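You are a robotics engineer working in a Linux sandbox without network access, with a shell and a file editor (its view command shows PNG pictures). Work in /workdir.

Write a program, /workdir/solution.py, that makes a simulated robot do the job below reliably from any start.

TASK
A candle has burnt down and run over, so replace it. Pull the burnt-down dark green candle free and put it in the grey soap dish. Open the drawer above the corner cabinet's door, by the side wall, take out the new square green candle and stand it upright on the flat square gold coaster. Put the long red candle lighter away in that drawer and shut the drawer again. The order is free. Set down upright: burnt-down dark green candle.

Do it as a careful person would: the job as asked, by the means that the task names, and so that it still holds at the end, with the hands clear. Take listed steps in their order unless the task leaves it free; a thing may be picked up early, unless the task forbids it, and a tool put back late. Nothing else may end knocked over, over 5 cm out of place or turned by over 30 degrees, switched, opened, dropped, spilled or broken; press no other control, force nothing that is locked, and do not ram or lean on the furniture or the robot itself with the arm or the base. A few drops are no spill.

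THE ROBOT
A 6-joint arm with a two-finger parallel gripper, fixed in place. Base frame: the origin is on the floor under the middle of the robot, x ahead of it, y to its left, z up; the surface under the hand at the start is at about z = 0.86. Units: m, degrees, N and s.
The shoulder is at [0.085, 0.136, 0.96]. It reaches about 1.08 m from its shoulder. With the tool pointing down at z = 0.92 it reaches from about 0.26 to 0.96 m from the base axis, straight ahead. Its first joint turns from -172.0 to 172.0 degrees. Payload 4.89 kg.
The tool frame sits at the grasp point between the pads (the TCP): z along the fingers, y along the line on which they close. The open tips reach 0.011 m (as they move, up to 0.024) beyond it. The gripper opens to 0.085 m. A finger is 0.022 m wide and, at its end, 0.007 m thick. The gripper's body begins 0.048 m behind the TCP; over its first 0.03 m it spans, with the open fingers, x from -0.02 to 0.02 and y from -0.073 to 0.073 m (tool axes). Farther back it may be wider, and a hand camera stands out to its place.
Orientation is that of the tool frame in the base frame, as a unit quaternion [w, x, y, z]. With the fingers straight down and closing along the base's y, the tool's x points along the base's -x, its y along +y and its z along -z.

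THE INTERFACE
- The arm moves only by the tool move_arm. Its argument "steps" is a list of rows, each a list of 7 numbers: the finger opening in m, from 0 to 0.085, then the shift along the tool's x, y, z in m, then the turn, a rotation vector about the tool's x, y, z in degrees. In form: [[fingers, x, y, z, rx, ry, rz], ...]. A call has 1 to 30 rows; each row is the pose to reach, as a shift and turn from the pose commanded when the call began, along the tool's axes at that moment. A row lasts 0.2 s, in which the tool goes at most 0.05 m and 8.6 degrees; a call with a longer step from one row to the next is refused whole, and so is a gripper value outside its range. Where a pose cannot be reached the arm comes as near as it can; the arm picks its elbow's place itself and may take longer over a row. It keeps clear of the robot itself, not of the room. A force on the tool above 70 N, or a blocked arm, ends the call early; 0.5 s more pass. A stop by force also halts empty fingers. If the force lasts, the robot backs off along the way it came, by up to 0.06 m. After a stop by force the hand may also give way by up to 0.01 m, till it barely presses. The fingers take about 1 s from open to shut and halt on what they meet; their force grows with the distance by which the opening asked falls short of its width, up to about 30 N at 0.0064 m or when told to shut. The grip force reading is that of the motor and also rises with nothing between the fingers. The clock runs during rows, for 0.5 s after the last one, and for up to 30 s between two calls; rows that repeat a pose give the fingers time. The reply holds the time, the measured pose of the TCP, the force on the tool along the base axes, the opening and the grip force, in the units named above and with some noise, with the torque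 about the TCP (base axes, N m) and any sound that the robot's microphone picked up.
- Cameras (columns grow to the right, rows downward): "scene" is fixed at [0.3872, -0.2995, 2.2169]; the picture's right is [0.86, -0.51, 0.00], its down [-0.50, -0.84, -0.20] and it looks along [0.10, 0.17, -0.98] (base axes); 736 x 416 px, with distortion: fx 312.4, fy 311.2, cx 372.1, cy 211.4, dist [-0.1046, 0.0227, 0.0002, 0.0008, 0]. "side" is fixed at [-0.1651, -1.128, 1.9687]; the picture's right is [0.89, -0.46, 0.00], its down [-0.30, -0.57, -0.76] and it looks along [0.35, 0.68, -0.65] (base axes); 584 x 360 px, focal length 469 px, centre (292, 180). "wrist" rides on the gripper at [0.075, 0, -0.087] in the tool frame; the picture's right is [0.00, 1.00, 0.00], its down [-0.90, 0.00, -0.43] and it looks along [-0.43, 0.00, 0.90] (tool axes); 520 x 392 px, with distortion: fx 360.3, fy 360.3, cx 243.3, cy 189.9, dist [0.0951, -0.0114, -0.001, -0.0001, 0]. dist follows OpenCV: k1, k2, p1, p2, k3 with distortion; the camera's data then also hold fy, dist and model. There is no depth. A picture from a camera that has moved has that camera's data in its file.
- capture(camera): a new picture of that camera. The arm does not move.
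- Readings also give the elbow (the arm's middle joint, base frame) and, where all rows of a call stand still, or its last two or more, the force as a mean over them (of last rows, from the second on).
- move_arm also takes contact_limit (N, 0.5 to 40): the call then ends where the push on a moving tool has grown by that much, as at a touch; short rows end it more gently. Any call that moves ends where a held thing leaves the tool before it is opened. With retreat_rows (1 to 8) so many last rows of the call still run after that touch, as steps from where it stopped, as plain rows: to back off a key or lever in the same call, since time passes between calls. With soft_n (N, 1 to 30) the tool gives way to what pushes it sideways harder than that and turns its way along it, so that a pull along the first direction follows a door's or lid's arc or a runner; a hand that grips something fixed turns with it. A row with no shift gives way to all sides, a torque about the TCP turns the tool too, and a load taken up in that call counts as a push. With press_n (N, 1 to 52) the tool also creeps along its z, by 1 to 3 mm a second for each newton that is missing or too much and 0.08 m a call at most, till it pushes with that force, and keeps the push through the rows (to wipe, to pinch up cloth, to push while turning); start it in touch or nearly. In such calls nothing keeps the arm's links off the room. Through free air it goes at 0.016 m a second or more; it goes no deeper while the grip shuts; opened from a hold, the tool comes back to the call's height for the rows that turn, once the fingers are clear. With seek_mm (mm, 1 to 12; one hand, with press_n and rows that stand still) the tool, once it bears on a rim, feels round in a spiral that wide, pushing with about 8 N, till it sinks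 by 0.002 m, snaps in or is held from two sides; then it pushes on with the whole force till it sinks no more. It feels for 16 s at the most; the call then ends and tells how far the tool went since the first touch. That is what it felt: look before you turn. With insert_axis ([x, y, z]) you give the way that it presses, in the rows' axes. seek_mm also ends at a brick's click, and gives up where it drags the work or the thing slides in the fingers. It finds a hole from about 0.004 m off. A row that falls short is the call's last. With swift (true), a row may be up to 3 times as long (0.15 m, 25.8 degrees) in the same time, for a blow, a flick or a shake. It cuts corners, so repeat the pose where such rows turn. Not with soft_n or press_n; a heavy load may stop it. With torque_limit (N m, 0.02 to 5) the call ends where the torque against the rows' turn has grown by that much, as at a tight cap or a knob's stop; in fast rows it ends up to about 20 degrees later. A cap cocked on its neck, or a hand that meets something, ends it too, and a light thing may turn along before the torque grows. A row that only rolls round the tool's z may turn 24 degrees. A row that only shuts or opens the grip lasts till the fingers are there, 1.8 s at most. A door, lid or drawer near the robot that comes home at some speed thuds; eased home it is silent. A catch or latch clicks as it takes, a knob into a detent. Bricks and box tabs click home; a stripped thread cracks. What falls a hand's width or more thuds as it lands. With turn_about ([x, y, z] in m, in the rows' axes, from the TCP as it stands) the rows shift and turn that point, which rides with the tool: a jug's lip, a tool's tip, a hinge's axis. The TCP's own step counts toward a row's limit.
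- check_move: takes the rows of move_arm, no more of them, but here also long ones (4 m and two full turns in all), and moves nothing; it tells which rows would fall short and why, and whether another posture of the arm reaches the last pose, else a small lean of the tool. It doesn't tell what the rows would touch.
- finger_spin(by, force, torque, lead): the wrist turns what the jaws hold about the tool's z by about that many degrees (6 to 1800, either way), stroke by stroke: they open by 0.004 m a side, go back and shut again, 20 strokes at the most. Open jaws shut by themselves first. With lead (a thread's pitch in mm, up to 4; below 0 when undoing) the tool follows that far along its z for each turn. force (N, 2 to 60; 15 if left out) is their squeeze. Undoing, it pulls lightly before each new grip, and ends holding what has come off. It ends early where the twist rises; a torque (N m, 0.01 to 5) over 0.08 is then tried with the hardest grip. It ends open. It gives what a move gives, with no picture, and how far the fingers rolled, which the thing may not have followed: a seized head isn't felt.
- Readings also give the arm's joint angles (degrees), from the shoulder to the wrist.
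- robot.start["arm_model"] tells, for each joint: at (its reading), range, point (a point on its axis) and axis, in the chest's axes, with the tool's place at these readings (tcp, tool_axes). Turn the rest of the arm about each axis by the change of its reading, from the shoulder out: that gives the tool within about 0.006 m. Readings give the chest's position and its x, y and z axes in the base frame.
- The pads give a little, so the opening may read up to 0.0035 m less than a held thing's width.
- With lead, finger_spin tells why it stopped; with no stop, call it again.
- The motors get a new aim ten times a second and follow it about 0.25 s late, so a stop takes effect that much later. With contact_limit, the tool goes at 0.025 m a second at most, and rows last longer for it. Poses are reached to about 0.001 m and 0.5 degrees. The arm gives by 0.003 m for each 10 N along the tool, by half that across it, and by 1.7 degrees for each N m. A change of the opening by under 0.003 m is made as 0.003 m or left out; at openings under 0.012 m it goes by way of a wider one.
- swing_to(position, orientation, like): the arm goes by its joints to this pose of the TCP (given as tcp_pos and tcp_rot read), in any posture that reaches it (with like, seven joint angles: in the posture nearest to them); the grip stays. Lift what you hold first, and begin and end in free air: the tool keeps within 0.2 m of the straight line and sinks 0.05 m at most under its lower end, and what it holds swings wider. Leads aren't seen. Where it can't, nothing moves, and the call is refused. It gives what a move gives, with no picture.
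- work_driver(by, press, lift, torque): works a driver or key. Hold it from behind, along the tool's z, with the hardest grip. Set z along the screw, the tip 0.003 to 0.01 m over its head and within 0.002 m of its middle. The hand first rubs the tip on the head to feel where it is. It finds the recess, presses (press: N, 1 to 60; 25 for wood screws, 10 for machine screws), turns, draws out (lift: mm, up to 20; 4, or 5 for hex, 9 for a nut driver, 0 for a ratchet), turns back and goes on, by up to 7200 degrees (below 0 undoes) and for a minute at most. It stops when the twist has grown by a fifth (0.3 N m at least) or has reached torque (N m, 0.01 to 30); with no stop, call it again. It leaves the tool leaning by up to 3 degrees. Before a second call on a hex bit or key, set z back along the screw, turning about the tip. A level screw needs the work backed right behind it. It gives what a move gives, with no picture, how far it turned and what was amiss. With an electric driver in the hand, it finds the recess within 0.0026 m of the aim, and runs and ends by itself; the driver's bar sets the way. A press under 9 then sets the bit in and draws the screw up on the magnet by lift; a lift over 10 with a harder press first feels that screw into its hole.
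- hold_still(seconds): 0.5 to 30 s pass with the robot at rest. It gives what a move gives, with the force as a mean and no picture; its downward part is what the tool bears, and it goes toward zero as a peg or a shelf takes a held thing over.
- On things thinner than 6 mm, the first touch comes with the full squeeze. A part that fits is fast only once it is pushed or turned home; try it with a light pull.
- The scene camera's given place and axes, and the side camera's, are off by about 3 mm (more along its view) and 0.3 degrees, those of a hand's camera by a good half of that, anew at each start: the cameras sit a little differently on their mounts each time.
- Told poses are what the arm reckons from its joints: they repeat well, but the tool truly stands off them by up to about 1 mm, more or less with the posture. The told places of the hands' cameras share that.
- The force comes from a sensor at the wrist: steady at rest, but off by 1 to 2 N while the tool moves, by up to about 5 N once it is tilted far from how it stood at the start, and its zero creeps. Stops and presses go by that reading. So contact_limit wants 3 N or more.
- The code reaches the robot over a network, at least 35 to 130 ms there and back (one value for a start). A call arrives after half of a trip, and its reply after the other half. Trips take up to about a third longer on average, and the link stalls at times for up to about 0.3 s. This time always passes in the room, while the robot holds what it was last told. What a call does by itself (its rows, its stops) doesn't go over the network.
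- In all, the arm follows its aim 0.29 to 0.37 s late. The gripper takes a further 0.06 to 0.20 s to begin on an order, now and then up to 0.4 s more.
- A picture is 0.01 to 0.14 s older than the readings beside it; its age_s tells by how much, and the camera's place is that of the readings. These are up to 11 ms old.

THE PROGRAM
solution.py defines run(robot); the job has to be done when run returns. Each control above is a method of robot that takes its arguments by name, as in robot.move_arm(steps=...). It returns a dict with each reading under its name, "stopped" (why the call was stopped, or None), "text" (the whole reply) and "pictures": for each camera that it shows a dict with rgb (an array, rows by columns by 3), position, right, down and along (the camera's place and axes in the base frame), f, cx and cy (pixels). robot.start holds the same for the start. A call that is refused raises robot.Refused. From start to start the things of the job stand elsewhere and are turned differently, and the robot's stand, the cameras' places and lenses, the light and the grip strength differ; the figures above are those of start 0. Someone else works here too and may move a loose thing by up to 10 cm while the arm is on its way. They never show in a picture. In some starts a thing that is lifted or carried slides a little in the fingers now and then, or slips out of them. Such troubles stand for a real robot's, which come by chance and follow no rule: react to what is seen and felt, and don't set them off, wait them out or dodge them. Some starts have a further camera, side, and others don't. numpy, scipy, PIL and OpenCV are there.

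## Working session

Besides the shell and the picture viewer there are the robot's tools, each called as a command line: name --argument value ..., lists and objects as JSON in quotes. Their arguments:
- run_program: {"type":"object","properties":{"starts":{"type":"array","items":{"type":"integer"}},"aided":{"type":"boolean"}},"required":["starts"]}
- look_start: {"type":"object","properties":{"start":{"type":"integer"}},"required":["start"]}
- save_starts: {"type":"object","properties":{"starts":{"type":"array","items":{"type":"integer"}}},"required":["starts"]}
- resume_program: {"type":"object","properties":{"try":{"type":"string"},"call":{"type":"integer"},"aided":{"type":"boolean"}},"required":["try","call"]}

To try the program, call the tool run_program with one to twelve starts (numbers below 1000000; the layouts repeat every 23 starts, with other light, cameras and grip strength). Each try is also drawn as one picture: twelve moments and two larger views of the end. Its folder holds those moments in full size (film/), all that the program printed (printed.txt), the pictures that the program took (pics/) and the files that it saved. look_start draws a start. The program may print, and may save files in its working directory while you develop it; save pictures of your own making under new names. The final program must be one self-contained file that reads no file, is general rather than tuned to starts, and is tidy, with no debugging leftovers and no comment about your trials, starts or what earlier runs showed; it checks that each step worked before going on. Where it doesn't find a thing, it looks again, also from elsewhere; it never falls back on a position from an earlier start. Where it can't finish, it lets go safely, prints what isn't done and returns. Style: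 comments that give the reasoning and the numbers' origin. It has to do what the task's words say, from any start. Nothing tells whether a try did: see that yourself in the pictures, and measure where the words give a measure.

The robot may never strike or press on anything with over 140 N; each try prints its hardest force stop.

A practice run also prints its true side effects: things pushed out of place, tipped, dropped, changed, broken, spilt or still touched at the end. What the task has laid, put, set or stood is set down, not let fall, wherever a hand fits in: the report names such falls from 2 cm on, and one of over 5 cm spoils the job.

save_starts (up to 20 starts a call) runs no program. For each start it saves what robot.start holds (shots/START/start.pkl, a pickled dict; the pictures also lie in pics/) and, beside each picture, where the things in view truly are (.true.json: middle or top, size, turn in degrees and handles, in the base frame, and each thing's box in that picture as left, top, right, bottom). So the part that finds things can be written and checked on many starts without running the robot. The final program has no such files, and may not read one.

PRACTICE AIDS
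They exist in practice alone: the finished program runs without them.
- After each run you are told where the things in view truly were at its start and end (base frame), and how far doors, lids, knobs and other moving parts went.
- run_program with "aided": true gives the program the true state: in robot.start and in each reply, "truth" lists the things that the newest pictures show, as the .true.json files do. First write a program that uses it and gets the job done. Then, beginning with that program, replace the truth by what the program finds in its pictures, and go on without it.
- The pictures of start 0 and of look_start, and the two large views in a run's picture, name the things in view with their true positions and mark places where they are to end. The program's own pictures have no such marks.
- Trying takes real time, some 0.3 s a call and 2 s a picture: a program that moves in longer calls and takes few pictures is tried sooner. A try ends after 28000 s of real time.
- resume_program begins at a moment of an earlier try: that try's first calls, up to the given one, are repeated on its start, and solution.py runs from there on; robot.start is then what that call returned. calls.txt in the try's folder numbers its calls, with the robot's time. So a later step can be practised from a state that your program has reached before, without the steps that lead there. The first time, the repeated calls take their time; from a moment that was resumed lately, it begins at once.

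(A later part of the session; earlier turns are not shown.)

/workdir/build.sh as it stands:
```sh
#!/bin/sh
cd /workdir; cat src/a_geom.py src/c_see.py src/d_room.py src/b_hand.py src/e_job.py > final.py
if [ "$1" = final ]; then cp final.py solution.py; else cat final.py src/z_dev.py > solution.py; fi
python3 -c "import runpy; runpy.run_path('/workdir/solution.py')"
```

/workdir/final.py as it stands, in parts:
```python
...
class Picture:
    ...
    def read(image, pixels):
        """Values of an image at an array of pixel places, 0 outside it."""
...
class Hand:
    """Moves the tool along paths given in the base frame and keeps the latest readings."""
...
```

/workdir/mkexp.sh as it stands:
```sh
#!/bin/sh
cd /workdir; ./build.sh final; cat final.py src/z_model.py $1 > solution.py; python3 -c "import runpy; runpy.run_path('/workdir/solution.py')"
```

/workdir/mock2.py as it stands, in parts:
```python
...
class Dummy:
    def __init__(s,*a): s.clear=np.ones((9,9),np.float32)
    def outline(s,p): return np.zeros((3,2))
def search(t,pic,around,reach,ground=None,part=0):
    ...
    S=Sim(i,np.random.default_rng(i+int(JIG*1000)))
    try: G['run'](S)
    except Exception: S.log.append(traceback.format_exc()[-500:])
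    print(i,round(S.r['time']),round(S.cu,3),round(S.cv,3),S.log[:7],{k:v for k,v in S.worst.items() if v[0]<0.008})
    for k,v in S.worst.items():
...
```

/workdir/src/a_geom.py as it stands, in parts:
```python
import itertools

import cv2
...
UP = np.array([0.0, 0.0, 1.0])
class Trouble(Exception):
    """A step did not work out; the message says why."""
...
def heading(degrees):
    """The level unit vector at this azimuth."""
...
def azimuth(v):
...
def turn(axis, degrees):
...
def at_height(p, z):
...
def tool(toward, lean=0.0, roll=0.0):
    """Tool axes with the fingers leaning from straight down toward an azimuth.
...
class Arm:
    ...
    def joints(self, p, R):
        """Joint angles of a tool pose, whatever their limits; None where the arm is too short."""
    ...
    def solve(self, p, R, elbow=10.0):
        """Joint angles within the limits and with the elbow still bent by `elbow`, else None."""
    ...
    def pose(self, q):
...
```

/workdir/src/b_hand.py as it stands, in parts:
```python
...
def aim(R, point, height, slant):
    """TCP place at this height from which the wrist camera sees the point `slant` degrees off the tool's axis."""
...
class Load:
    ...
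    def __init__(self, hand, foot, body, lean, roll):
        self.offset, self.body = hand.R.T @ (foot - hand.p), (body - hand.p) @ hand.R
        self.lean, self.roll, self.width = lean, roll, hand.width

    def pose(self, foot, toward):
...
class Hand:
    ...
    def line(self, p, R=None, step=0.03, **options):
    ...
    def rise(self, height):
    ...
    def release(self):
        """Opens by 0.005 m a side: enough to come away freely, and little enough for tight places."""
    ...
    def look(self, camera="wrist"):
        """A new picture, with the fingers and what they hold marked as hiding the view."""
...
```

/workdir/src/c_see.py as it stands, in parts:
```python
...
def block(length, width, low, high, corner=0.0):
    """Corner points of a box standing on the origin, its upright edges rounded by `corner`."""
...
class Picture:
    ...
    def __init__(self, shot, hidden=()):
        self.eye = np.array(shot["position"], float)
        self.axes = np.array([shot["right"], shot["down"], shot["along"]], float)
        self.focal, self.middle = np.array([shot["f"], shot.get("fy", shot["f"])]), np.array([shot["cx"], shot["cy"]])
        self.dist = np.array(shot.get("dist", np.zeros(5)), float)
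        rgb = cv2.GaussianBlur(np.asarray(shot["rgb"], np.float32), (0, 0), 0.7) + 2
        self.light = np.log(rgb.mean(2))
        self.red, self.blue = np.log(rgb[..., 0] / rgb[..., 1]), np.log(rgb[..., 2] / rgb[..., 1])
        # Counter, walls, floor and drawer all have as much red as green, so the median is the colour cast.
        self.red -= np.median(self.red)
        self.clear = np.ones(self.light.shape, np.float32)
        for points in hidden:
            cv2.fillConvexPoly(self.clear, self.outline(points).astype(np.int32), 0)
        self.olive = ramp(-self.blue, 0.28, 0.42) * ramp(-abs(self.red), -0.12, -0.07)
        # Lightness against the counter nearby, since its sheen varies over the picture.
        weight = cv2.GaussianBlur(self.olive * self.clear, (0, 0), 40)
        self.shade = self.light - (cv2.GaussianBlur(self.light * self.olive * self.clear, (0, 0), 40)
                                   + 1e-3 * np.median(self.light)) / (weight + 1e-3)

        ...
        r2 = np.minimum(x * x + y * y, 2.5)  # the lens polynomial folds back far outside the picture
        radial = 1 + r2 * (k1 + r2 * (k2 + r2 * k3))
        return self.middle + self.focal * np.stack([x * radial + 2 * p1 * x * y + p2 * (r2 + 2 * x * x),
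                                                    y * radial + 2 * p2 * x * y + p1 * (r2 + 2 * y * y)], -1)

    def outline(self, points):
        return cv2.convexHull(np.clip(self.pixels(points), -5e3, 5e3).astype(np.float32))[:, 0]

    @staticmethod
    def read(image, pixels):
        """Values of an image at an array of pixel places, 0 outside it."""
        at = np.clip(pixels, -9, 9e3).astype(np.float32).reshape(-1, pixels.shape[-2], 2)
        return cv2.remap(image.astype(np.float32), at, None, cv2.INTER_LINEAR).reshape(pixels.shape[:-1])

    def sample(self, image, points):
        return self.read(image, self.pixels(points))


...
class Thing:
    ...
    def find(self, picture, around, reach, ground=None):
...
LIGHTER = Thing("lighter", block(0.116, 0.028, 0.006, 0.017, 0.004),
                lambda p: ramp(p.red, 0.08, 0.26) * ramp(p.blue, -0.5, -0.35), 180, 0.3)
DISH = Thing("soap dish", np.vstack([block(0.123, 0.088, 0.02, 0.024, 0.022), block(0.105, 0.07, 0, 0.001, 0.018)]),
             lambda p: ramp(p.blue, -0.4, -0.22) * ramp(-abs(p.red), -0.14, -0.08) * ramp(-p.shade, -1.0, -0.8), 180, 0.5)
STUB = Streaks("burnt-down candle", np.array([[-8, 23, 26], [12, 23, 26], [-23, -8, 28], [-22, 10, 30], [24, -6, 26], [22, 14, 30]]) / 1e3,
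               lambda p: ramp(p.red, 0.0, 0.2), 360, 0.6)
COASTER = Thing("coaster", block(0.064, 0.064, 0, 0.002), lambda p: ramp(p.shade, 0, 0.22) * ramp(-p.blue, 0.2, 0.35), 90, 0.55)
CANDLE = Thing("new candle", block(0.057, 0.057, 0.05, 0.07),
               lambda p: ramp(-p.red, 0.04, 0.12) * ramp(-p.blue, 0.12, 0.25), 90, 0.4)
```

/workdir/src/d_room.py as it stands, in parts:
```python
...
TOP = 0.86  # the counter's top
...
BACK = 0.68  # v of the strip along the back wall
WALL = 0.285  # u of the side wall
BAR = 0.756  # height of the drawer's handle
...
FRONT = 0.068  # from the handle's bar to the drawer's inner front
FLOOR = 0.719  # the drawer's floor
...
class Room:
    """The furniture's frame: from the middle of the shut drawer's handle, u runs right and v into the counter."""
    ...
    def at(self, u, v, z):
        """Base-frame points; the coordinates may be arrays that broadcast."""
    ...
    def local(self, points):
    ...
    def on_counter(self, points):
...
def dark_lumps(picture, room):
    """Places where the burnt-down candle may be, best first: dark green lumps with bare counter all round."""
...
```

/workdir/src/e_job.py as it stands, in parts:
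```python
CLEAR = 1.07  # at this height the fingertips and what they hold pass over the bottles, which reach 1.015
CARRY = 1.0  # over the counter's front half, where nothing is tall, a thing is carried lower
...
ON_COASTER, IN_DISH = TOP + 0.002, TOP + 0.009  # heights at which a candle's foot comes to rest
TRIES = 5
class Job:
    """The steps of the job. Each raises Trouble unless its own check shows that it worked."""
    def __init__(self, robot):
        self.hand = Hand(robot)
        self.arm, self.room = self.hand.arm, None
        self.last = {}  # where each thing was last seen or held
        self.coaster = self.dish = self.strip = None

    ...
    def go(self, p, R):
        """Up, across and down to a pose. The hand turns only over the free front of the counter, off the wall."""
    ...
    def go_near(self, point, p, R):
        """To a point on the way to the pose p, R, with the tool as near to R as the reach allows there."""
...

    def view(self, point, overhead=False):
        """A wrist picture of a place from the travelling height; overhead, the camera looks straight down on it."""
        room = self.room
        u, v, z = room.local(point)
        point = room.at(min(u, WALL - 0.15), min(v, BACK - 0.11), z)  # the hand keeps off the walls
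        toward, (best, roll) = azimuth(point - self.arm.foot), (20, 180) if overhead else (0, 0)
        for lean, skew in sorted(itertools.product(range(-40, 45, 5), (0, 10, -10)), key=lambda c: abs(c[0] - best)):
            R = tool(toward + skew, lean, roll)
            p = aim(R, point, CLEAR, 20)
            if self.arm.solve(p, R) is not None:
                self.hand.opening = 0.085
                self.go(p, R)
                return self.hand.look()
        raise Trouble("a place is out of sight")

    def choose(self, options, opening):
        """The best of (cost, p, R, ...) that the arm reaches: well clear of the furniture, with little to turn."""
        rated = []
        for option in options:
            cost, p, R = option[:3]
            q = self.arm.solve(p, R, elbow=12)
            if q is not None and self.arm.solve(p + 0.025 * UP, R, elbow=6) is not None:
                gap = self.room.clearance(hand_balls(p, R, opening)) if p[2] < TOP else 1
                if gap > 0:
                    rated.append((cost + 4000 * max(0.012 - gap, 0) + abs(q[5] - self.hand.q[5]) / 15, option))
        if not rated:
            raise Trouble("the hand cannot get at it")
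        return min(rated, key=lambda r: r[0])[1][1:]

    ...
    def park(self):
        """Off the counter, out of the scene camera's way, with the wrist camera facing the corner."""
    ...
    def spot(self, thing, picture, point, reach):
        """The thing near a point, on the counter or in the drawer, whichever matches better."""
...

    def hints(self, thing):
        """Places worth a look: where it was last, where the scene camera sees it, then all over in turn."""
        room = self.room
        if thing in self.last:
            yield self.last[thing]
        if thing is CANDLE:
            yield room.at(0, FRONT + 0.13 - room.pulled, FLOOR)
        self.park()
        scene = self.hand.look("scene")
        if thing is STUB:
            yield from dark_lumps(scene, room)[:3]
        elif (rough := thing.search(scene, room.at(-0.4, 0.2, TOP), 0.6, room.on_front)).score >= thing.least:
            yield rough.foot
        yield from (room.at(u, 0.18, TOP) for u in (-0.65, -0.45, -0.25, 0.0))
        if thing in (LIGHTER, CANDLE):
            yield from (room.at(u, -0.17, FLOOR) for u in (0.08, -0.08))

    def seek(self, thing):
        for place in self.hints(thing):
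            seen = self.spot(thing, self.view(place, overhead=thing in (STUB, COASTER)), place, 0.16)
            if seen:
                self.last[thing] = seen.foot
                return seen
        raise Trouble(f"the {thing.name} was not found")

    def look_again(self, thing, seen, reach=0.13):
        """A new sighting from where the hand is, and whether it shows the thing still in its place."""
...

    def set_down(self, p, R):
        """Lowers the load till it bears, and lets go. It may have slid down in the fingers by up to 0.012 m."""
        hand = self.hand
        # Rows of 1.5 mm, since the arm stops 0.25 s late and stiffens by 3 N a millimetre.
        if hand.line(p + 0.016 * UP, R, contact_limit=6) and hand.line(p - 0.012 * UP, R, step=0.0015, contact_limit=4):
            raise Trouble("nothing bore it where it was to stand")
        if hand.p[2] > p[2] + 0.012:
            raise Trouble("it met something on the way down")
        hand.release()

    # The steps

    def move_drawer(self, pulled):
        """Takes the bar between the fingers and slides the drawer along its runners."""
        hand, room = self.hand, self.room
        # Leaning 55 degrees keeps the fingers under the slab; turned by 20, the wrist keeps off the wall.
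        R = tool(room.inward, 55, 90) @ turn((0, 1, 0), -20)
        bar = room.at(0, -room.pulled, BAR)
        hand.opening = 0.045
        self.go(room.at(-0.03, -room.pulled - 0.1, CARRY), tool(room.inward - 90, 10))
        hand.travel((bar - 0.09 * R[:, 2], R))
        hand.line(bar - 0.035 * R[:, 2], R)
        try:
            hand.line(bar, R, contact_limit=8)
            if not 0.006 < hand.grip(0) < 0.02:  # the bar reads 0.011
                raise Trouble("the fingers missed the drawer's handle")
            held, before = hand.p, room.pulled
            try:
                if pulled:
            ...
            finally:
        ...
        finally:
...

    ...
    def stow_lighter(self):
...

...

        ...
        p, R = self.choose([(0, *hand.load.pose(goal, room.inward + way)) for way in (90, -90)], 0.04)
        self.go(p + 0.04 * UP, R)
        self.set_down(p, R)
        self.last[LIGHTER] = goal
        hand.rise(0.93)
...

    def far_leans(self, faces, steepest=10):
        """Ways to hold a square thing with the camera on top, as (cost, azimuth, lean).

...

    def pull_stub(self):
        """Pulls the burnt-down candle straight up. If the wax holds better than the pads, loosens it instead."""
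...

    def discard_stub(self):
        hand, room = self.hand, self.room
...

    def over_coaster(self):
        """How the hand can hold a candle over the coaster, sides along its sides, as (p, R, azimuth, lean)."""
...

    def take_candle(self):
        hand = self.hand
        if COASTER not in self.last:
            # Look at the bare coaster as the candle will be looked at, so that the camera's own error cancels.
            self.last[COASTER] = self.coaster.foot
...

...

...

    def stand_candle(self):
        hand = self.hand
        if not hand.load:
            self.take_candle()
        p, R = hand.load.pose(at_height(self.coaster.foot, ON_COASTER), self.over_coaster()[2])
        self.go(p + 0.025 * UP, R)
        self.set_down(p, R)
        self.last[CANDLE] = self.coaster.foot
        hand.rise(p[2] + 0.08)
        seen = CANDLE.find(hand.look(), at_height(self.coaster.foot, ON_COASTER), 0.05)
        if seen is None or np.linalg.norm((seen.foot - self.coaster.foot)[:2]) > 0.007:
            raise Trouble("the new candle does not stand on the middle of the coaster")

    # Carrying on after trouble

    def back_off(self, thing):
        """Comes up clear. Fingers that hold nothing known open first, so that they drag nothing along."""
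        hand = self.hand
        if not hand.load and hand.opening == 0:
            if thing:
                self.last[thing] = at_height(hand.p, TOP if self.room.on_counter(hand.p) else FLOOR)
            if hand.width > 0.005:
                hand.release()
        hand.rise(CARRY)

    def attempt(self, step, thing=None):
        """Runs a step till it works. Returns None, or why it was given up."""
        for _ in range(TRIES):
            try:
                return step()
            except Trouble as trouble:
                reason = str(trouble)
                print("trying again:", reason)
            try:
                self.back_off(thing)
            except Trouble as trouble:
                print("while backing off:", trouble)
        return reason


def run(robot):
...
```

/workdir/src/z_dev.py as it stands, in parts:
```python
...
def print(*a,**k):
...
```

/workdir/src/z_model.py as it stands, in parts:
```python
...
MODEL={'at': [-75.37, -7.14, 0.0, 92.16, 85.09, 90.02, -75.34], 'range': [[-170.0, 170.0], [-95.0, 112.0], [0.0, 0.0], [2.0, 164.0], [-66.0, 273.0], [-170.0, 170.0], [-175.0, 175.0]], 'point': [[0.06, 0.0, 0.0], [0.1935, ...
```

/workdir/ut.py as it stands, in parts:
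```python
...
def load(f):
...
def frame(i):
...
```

View /workdir/runs/033_start3/film.png

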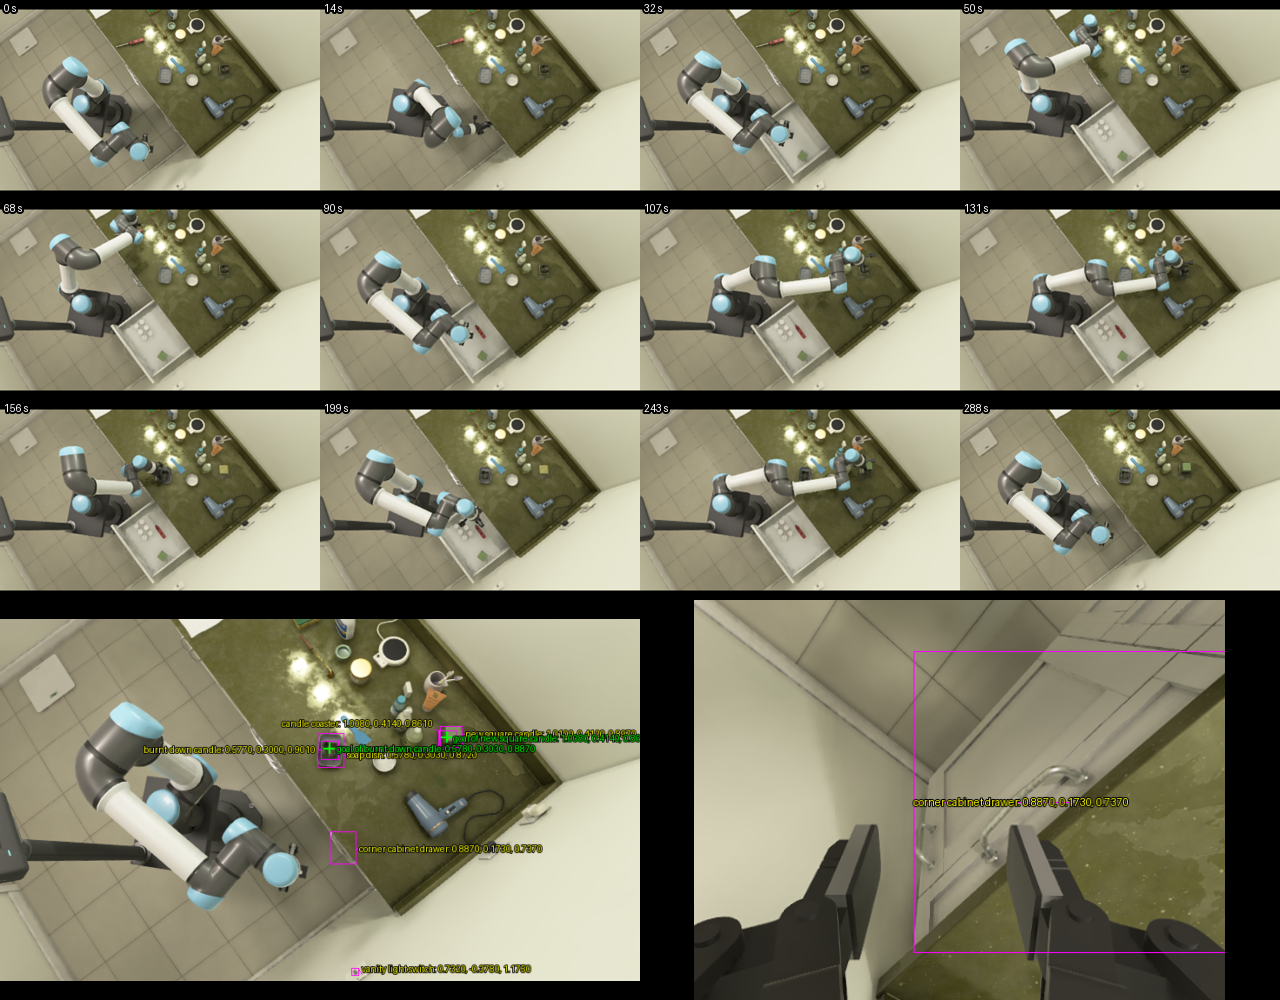

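View /workdir/v/a.png

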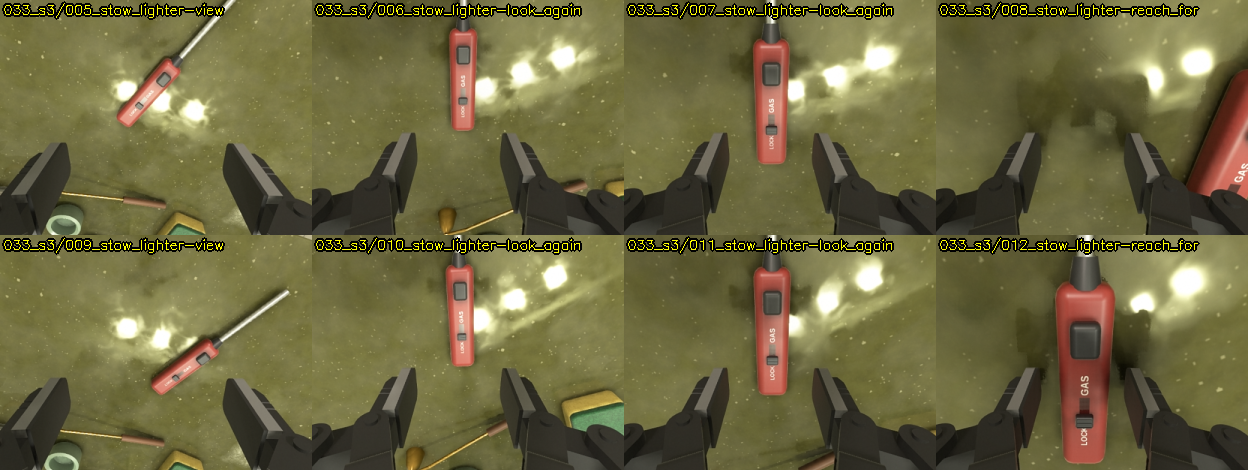

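```bash
cd /workdir && python3 - <<'E'
exec(open('ut.py').read())
for i in range(23):
    o,u,v=frame(i); print(i,np.round([-o@u,-o@v],3),round(np.degrees(np.arctan2(v[1],v[0]))),end=' | ')
o,u,v=frame(20)
open('src/x3.py','w').write(f'''
def run(robot):
    robot.start.setdefault('arm_model',MODEL)
    h=Hand(robot); room=Room({np.degrees(np.arctan2(v[1],v[0]))},np.array({o.tolist()}))
    for lean in (45,55,65):
      for tn in (20,10,0,-10):
        R=tool(room.inward,lean,90)@turn((0,1,0),-tn); out=[]
        for du in (0,-0.02,-0.04,-0.06,-0.08):
            P=[room.at(du,-x,BAR) for x in np.arange(0.42,-0.001,-0.03)]
            rv=Rotation.from_matrix(h.R.T@R).as_rotvec(degrees=True)
            r=robot.check_move(steps=[[0.011,*map(float,h.R.T@(p-h.p)),*map(float,rv)] for p in P])
            bad='body' in r['text'] or 'short' in r['text']
            out.append('X' if bad else '.')
            if bad: last=r['text']; break
        print(lean,tn,''.join(out),h.arm.joints(room.at(0,-0.1,BAR),R).round(),h.arm.joints(room.at(0,-0.4,BAR),R).round())
    print(r['text'][:300])
''')
E
./mkexp.sh src/x3.py; head -12 runs/033_start20/calls.txt | tr '\n' ';'
```

```text
0 [-0.555 -0.288] 45 | 1 [-0.605 -0.338] 45 | 2 [-0.655 -0.288] 45 | 3 [-0.506 -0.438] 45 | 4 [-0.555 -0.388] 45 | 5 [-0.655 -0.288] 45 | 6 [-0.506 -0.438] 45 | 7 [-0.555 -0.288] 45 | 8 [-0.555 -0.388] 45 | 9 [-0.505 -0.338] 90 | 10 [-0.555 -0.388] 45 | 11 [-0.555 -0.337] 45 | 12 [-0.555 -0.388] 45 | 13 [-0.555 -0.388] 45 | 14 [-0.555 -0.288] 45 | 15 [-0.506 -0.438] 45 | 16 [-0.506 -0.438] 45 | 17 [-0.556 -0.287] 45 | 18 [-0.655 -0.288] 45 | 19 [-0.655 -0.288] 90 | 20 [-0.505 -0.338] 45 | 21 [-0.505 -0.338] 45 | 22 [-0.555 -0.288] 45 | 1 0.1 s capture;2 2.9 s move_arm;3 3.0 s capture;4 8.0 s move_arm;5 10.7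 s move_arm;6 11.9 s move_arm;7 14.1 s move_arm;8 16.0 s move_arm;9 20.8 s move_arm;10 23.0 s move_arm;11 24.4 s move_arm;12 29.3 s move_arm;
```

resume_program --try "runs/033_start20" --call 5

```text
start 20: the program ran to its end; ended at 16 s after 53 calls; force stops 0; side effects: none; picture: runs/034_start20/film.png
truly, at the start (base frame, m): burnt-down candle middle [0.938, 0.342, 0.894], turned -81.0 degrees; soap dish middle [0.563, 0.04, 0.872], turned -75.0 degrees; corner cabinet drawer middle [0.817, 0.103, 0.737], slid to 0.0 (shut 0.0, open 0.615); candle coaster middle [0.938, 0.343, 0.861], turned -81.0 degrees; candle lighter middle [0.283, 0.49, 0.87], turned -166.0 degrees
truly, at the end (base frame, m): burnt-down candle middle [0.938, 0.342, 0.894], turned -81.0 degrees; soap dish middle [0.563, 0.04, 0.872], turned -75.0 degrees; corner cabinet drawer middle [0.817, 0.103, 0.737], slid to 0.0 (shut 0.0, open 0.615); candle coaster middle [0.938, 0.343, 0.861], turned -81.0 degrees; candle lighter middle [0.283, 0.49, 0.87], turned -166.0 degrees; corner cabinet door middle [0.631, -0.084, 0.418], turned to 0.0 degrees (shut 0.0, open 108.0); small dish middle [0.707, 0.219, 0.875], turned -45.0 degrees; hair dryer middle [0.923, 0.09, 0.883], turned -45.0 degrees
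truly, parts that move: corner cabinet drawer slides from 0 (shut) to 615 (open) mm: 0 at the start, 0 to 0 on the way, 0 at the end; corner cabinet door turns from 0 (shut) to 108 (open) degrees: 0 at the start, 0 to 0 on the way, 0 at the end
45 20 ..... [-60.  40. 142. 195.  43.  -1.] [-97.  30. 129. 135.  47. -53.]
45 10 ..... [-60.  34. 137. 170.  44. -11.] [-93.  31. 122. 123.  54. -54.]
45 0 ..... [-59.  32. 130. 148.  47. -19.] [-90.  33. 115. 112.  60. -55.]
45 -10 ..... [-57.  32. 122. 130.  50. -25.] [-87.  36. 108. 103.  66. -55.]
55 20 .X [-64.  44. 142. 193.  33.  -5.] [-99.  34. 125. 121.  43. -60.]
55 10 ..... [-63.  37. 137. 165.  35. -18.] [-95.  35. 118. 110.  50. -61.]
55 0 ..... [-62.  35. 129. 141.  38. -28.] [-92.  37. 110. 101.  56. -62.]
55 -10 ..... [-60.  35. 121. 122.  43. -36.] [-89.  40. 103.  93.  63. -62.]
65 20 X [-67.  49. 141. 189.  23. -10.] [-100.   38.  120.  106.   40.  -68.]
65 10 ....X [-66.  40. 135. 154.  27. -28.] [-97.  40. 113.  97.  47. -69.]
65 0 ..... [-65.  38. 127. 129.  31. -40.] [-94.  42. 105.  90.  53. -70.]
65 -10 ..... [-63.  39. 118. 111.  37. -48.] [-90.  45.  98.  82.  60. -70.]
every row is in reach
```

```bash
cd /workdir && sed -i 's/R = tool(room.inward, 55, 90) @ turn((0, 1, 0), -20)/R = tool(room.inward, 55, 90) @ turn((0, 1, 0), -10)/' src/e_job.py && ./build.sh final && sed -e "s/try: G\['run'\](S)/try: j=Job(S); j.survey(); j.open_drawer(); j.park(); j.shut_drawer(); j.park()/" -e 's/v\[0\]<0.008/v[0]<0.04/' mock2.py > /tmp/mock3.py && time python3 /tmp/mock3.py "(0,1,2,3,4,9,11,19,20)" 0 | sed 's/np.float64//g' | cut -c1-300
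```

```text
0 43 0.122 0.151 [] {}
1 43 0.104 0.215 [] {}
2 45 0.068 0.153 [] {}
3 42 0.042 0.147 [] {}
4 43 0.167 0.174 [] {}
9 44 0.156 0.152 [] {}
11 45 0.049 0.172 [] {}
19 44 0.091 0.213 [] {}
20 43 0.071 0.169 [] {}
real	0m34.089s
user	0m34.055s
sys	0m0.117s
```

```bash
cd /workdir && python3 - <<'E'
def sub(f,a,b,n=1):
    s=open(f).read(); assert s.count(a)>=1,(f,a); open(f,'w').write(s.replace(a,b,n))
sub('src/a_geom.py','import itertools\n','import contextlib\nimport itertools\n')
sub('src/c_see.py','''        for points in hidden:
            cv2.fillConvexPoly(self.clear, self.outline(points).astype(np.int32), 0)
''','''        for points in hidden:
            self.hide(points)
''')
sub('src/c_see.py','''    @staticmethod
    def read(''','''    def hide(self, points):
        cv2.fillConvexPoly(self.clear, self.outline(points).astype(np.int32), 0)

    @staticmethod
    def read(''')
sub('src/b_hand.py','''        self.lean, self.roll, self.width = lean, roll, hand.width
''','''        self.lean, self.roll, self.width, self.taken = lean, roll, hand.width, (hand.p, hand.R)
''')
J='src/e_job.py'
s=open(J).read()
def cut(a,b,new):
    global s
    i=s.index(a); j=s.index(b,i) if b else len(s); s=s[:i]+new+s[j:]
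def rep(a,b):
    global s
    assert a in s,a; s=s.replace(a,b)
cut('    def view(','    def choose(','''    def view(self, point, overhead=False):
        """A wrist picture of a place from the travelling height; overhead, the camera looks straight down on it."""
        hand, room = self.hand, self.room
        u, v, z = room.local(point)
        point = room.at(min(u, WALL - 0.15), min(v, BACK - 0.11), z)  # the hand keeps off the walls
        if hand.load:  # it stays upright, and leaves only the picture's top clear
            best, roll, slant = hand.load.lean, hand.load.roll, 9
        else:
            best, roll, slant = (20, 180, 20) if overhead else (0, 0, 20)
            hand.opening = 0.085
        for lean, skew in itertools.product(sorted(range(-40, 45, 5), key=lambda a: abs(a - best)), (0, 10, -10)):
            R = tool(azimuth(point - self.arm.foot) + skew, lean, roll)
            p = aim(R, point, CLEAR, slant)
            if self.arm.solve(p, R) is not None:
                self.go(p, R)
                return hand.look()
        raise Trouble("a place is out of sight")

''')
cut('    def hints(','    def seek(','''    def hints(self, thing):
        """Places worth a look: round where it was last, where the scene camera sees it, then all over in turn."""
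        room = self.room
        if thing in self.last:
            outward = heading(azimuth(self.last[thing] - self.arm.foot))
            yield from (self.last[thing] + shift * outward for shift in (0, -0.08, 0.08))
        if thing is COASTER:  # it lay under the burnt-down candle and is stuck there
            return
        if thing is CANDLE:
            yield room.at(0, FRONT + 0.13 - room.pulled, FLOOR)
        self.park()
        scene = self.hand.look("scene")
        if thing is STUB:
            yield from dark_lumps(scene, room)[:3]
        elif (rough := thing.search(scene, room.at(-0.4, 0.2, TOP), 0.6, room.on_front)).score >= thing.least:
            yield rough.foot
        yield from (room.at(u, 0.18, TOP) for u in (-0.65, -0.45, -0.25, 0.0))
        if thing in (LIGHTER, CANDLE):
            yield from (room.at(u, -0.17, FLOOR) for u in (0.08, -0.08))

''')
cut('    def set_down(','    # The steps','''    def lower(self, p, R, slack=0.02):
        """Lowers the load till it bears. It may have slid down in the fingers by up to `slack`."""
        hand = self.hand
        self.go(p + (slack + 0.015) * UP, R)
        # Rows of 1.5 mm, since the arm stops 0.25 s late and stiffens by 3 N a millimetre.
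        if hand.line(p - 0.007 * UP, R, step=0.0015, contact_limit=4):
            raise Trouble("nothing bore it where it was to stand")
        if hand.p[2] > p[2] + slack:
            raise Trouble("it met something on the way down")

    def leave(self, thing, place, is_right, height):
        """Lets go, rises by `height` and checks the result in a picture; failing that, in one from higher up."""
        hand = self.hand
        hand.release()
        self.last[thing] = place
        hand.rise(hand.p[2] + height)
        if not (is_right(hand.look()) or is_right(self.view(place, overhead=True))):
            raise Trouble(f"the {thing.name} has not come to rest as it should")

''')
cut('        self.go(p + 0.04 * UP, R)\n        self.set_down(p, R)\n        self.last[LIGHTER]','    def far_leans','''
        def lies_there(picture):
            return np.linalg.norm((self.spot(LIGHTER, picture, goal, 0.1) or NOWHERE).foot - goal) < 0.04

        self.lower(p, R, slack=0.012)
        self.leave(LIGHTER, goal, lies_there, 0.18)

''')
rep('''            return np.linalg.norm((self.spot(LIGHTER, picture, goal, 0.1) or NOWHERE).foot - goal) < 0.04
''','''            now = self.spot(LIGHTER, picture, goal, 0.1)
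            return now and np.linalg.norm(now.foot - goal) < 0.04
''')
cut('    def discard_stub(','    def over_coaster','''    def over_dish(self, dish):
        """The pose that stands the held candle in the dish; at best the jaws open along it, where there is room."""
        foot = at_height(dish.foot, IN_DISH)
        return self.choose([(abs(skew) + 40 * (side % 180 == 0), *self.hand.load.pose(foot, dish.yaw + side + skew))
                            for side in (90, -90, 0, 180) for skew in (0, 4, -4, 8, -8)], 0.07)

    def discard_stub(self):
        hand, room = self.hand, self.room
        dish = self.seek(DISH)
        for _ in range(3):
            if not hand.load:
                self.pull_stub()
        if not hand.load:
            raise Trouble("the burnt-down candle does not come free")
        p, R = self.over_dish(dish)
        self.go_near(aim(R, dish.foot, p[2] + 0.15, 9), p, R)
        dish, stays = self.look_again(DISH, dish)
        if not stays:
            raise Trouble("the soap dish has been moved")

        def confirm_dish():  # only its rim shows round the candle, but that tells whether it is still there
            if DISH.search(hand.look(), dish.foot, 0.006, room.on_counter, part=0.05).score < DISH.least:
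                raise Trouble("the soap dish is not under the candle")

        def stands_inside(picture):
            stub = STUB.find(picture, at_height(dish.foot, IN_DISH), 0.05)
            if stub is None:
                return False
            picture.hide(stub.foot + block(0.06, 0.06, 0, 0.04) @ turn(UP, stub.yaw).T)
            now = DISH.search(picture, dish.foot, 0.1, room.on_counter, part=0.2)
            return now.score >= DISH.least and np.all(abs(turn(UP, -now.yaw) @ (stub.foot - now.foot))[:2] < (0.03, 0.015))

        p, R = self.over_dish(dish)
        self.go(p + 0.035 * UP, R)
        confirm_dish()
        self.lower(p, R)
        confirm_dish()
        self.leave(STUB, dish.foot, stands_inside, 0.1)

''')
rep('''        if COASTER not in self.last:
''','''        if self.coaster is None:
            raise Trouble("the coaster was not found")
        if COASTER not in self.last:
''')
cut('    def stand_candle(',None,'''    def stand_candle(self):
        if not self.hand.load:
            self.take_candle()
        foot = at_height(self.coaster.foot, ON_COASTER)

        def stands_there(picture):
            now = CANDLE.find(picture, foot, 0.05)
            return now and np.linalg.norm(now.foot - foot) < 0.007

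        self.lower(*self.hand.load.pose(foot, self.over_coaster()[2]))
        self.leave(CANDLE, foot, stands_there, 0.08)

    # Carrying on after trouble

    def back_off(self, thing):
        """Comes up clear. Shut fingers that hold nothing known open first, so that they drag nothing along."""
        hand = self.hand
        if not hand.load and hand.opening == 0:
            if thing:  # it has fallen, or still stands, about under the hand
                self.last[thing] = at_height(hand.p, TOP if self.room.on_counter(hand.p) else FLOOR)
            hand.release()
        hand.rise(CARRY)

    def put_back(self):
        """Sets a thing that could not be placed down where it was taken from, or else on what lies below."""
        hand = self.hand
        with contextlib.suppress(Trouble):
            self.go(hand.load.taken[0] + 0.04 * UP, hand.load.taken[1])
        hand.line(at_height(hand.p, FLOOR), step=0.003, contact_limit=4)
        hand.release()
        hand.rise(CARRY)

    def attempt(self, step, thing):
        """Runs a step till it works. Returns None, or why it was given up."""
        for _ in range(TRIES):
            try:
                return step()
            except Trouble as trouble:
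                reason = str(trouble)
                print("Setback:", reason)
            with contextlib.suppress(Trouble):
                self.back_off(thing)
        if self.hand.load:
            with contextlib.suppress(Trouble):
                self.put_back()
        return reason


def run(robot):
    job, done = Job(robot), {None}
    for what, step, thing, needs in (
            ("find the drawer", job.survey, None, None),
            ("open the drawer", job.open_drawer, None, job.survey),
            ("put the lighter in the drawer", job.stow_lighter, LIGHTER, job.open_drawer),
            ("put the burnt-down candle in the soap dish", job.discard_stub, STUB, job.survey),
            ("stand the new candle on the coaster", job.stand_candle, CANDLE, job.open_drawer),
            ("shut the drawer", job.shut_drawer, None, job.survey),
            ("take the hand clear", job.park, None, job.survey)):
        reason = job.attempt(step, thing) if needs in done else "an earlier step failed"
        if reason:
            print(f"Not done: {what} ({reason}).")
        else:
            done.add(step)
''')
rep("self.coaster = self.dish = self.strip = None","self.coaster = self.strip = None")
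rep("        # Leaning 55 degrees keeps the fingers under the slab; turned by 20, the wrist keeps off the wall.\n","        # Leaning 55 degrees keeps the hand under the slab; turned by over 10, the wrist would meet the robot's base.\n")
open(J,'w').write(s)
sub('mock2.py',"    def outline(s,p): return np.zeros((3,2))","    def hide(s,p): pass")
E
./build.sh && timeout 200 python3 mock2.py "(3,20)" 1 | sed 's/np.float64//g' | cut -c1-400
cat > res.py <<'E'
# short report of runs: setbacks and contact heights
import sys,glob,re
for d in sorted(glob.glob(f'/workdir/runs/{sys.argv[1]}_*'),key=lambda d:int(d.split('start')[1])):
    L=open(d+'/log.txt').read().split('\n'); out=[]
    for k,l in enumerate(L):
        if l.startswith('  lower') and 'stopped' in l: out.append('z'+re.search(r'uvz \[(.*?)\]',l).group(1).split()[2])
        if 'heard' in l: out.append(l.split()[0]+':'+l.split('heard: ')[1][:12])
        if 'out of reach' in l: out.append('REACH '+l.split()[0])
        if 'close_on' in l: out.append('w'+l.split(' w ')[1][:13].replace(' g ','/'))
    print(d.split('/')[-1],'pull',sum('pull_stub t' in l for l in L),*out)
E
```

```text
3 182 0.057 0.149 ['burn lean 30', 'new  lean 36'] {('hand', 'oil'): ((-0.013), 'discard_stub', [-0.092, 0.554, 0.892])}
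20 144 0.114 0.152 ['burn lean 10', 'new  lean 10'] {}
('hand', 'soap') ((0.02), 'stand_candle', [-0.088, 0.563, 0.901], 3)
('hand', 'oil') ((-0.013), 'discard_stub', [-0.092, 0.554, 0.892], 3)
('hand', 'tube') ((0.019), 'discard_stub', [-0.092, 0.554, 0.934], 3)
('arm', 'soap') ((0.009), 'stand_candle', [-0.088, 0.563, 0.901], 3)
('arm', 'oil') ((0.033), 'stand_candle', [-0.088, 0.563, 0.901], 3)
('arm', 'furn') ((0.034), 'stand_candle', [0.12, -0.248, 1.032], 20)
('hand', 'furn') ((0.013), 'stand_candle', [0.12, -0.248, 0.759], 20)
```

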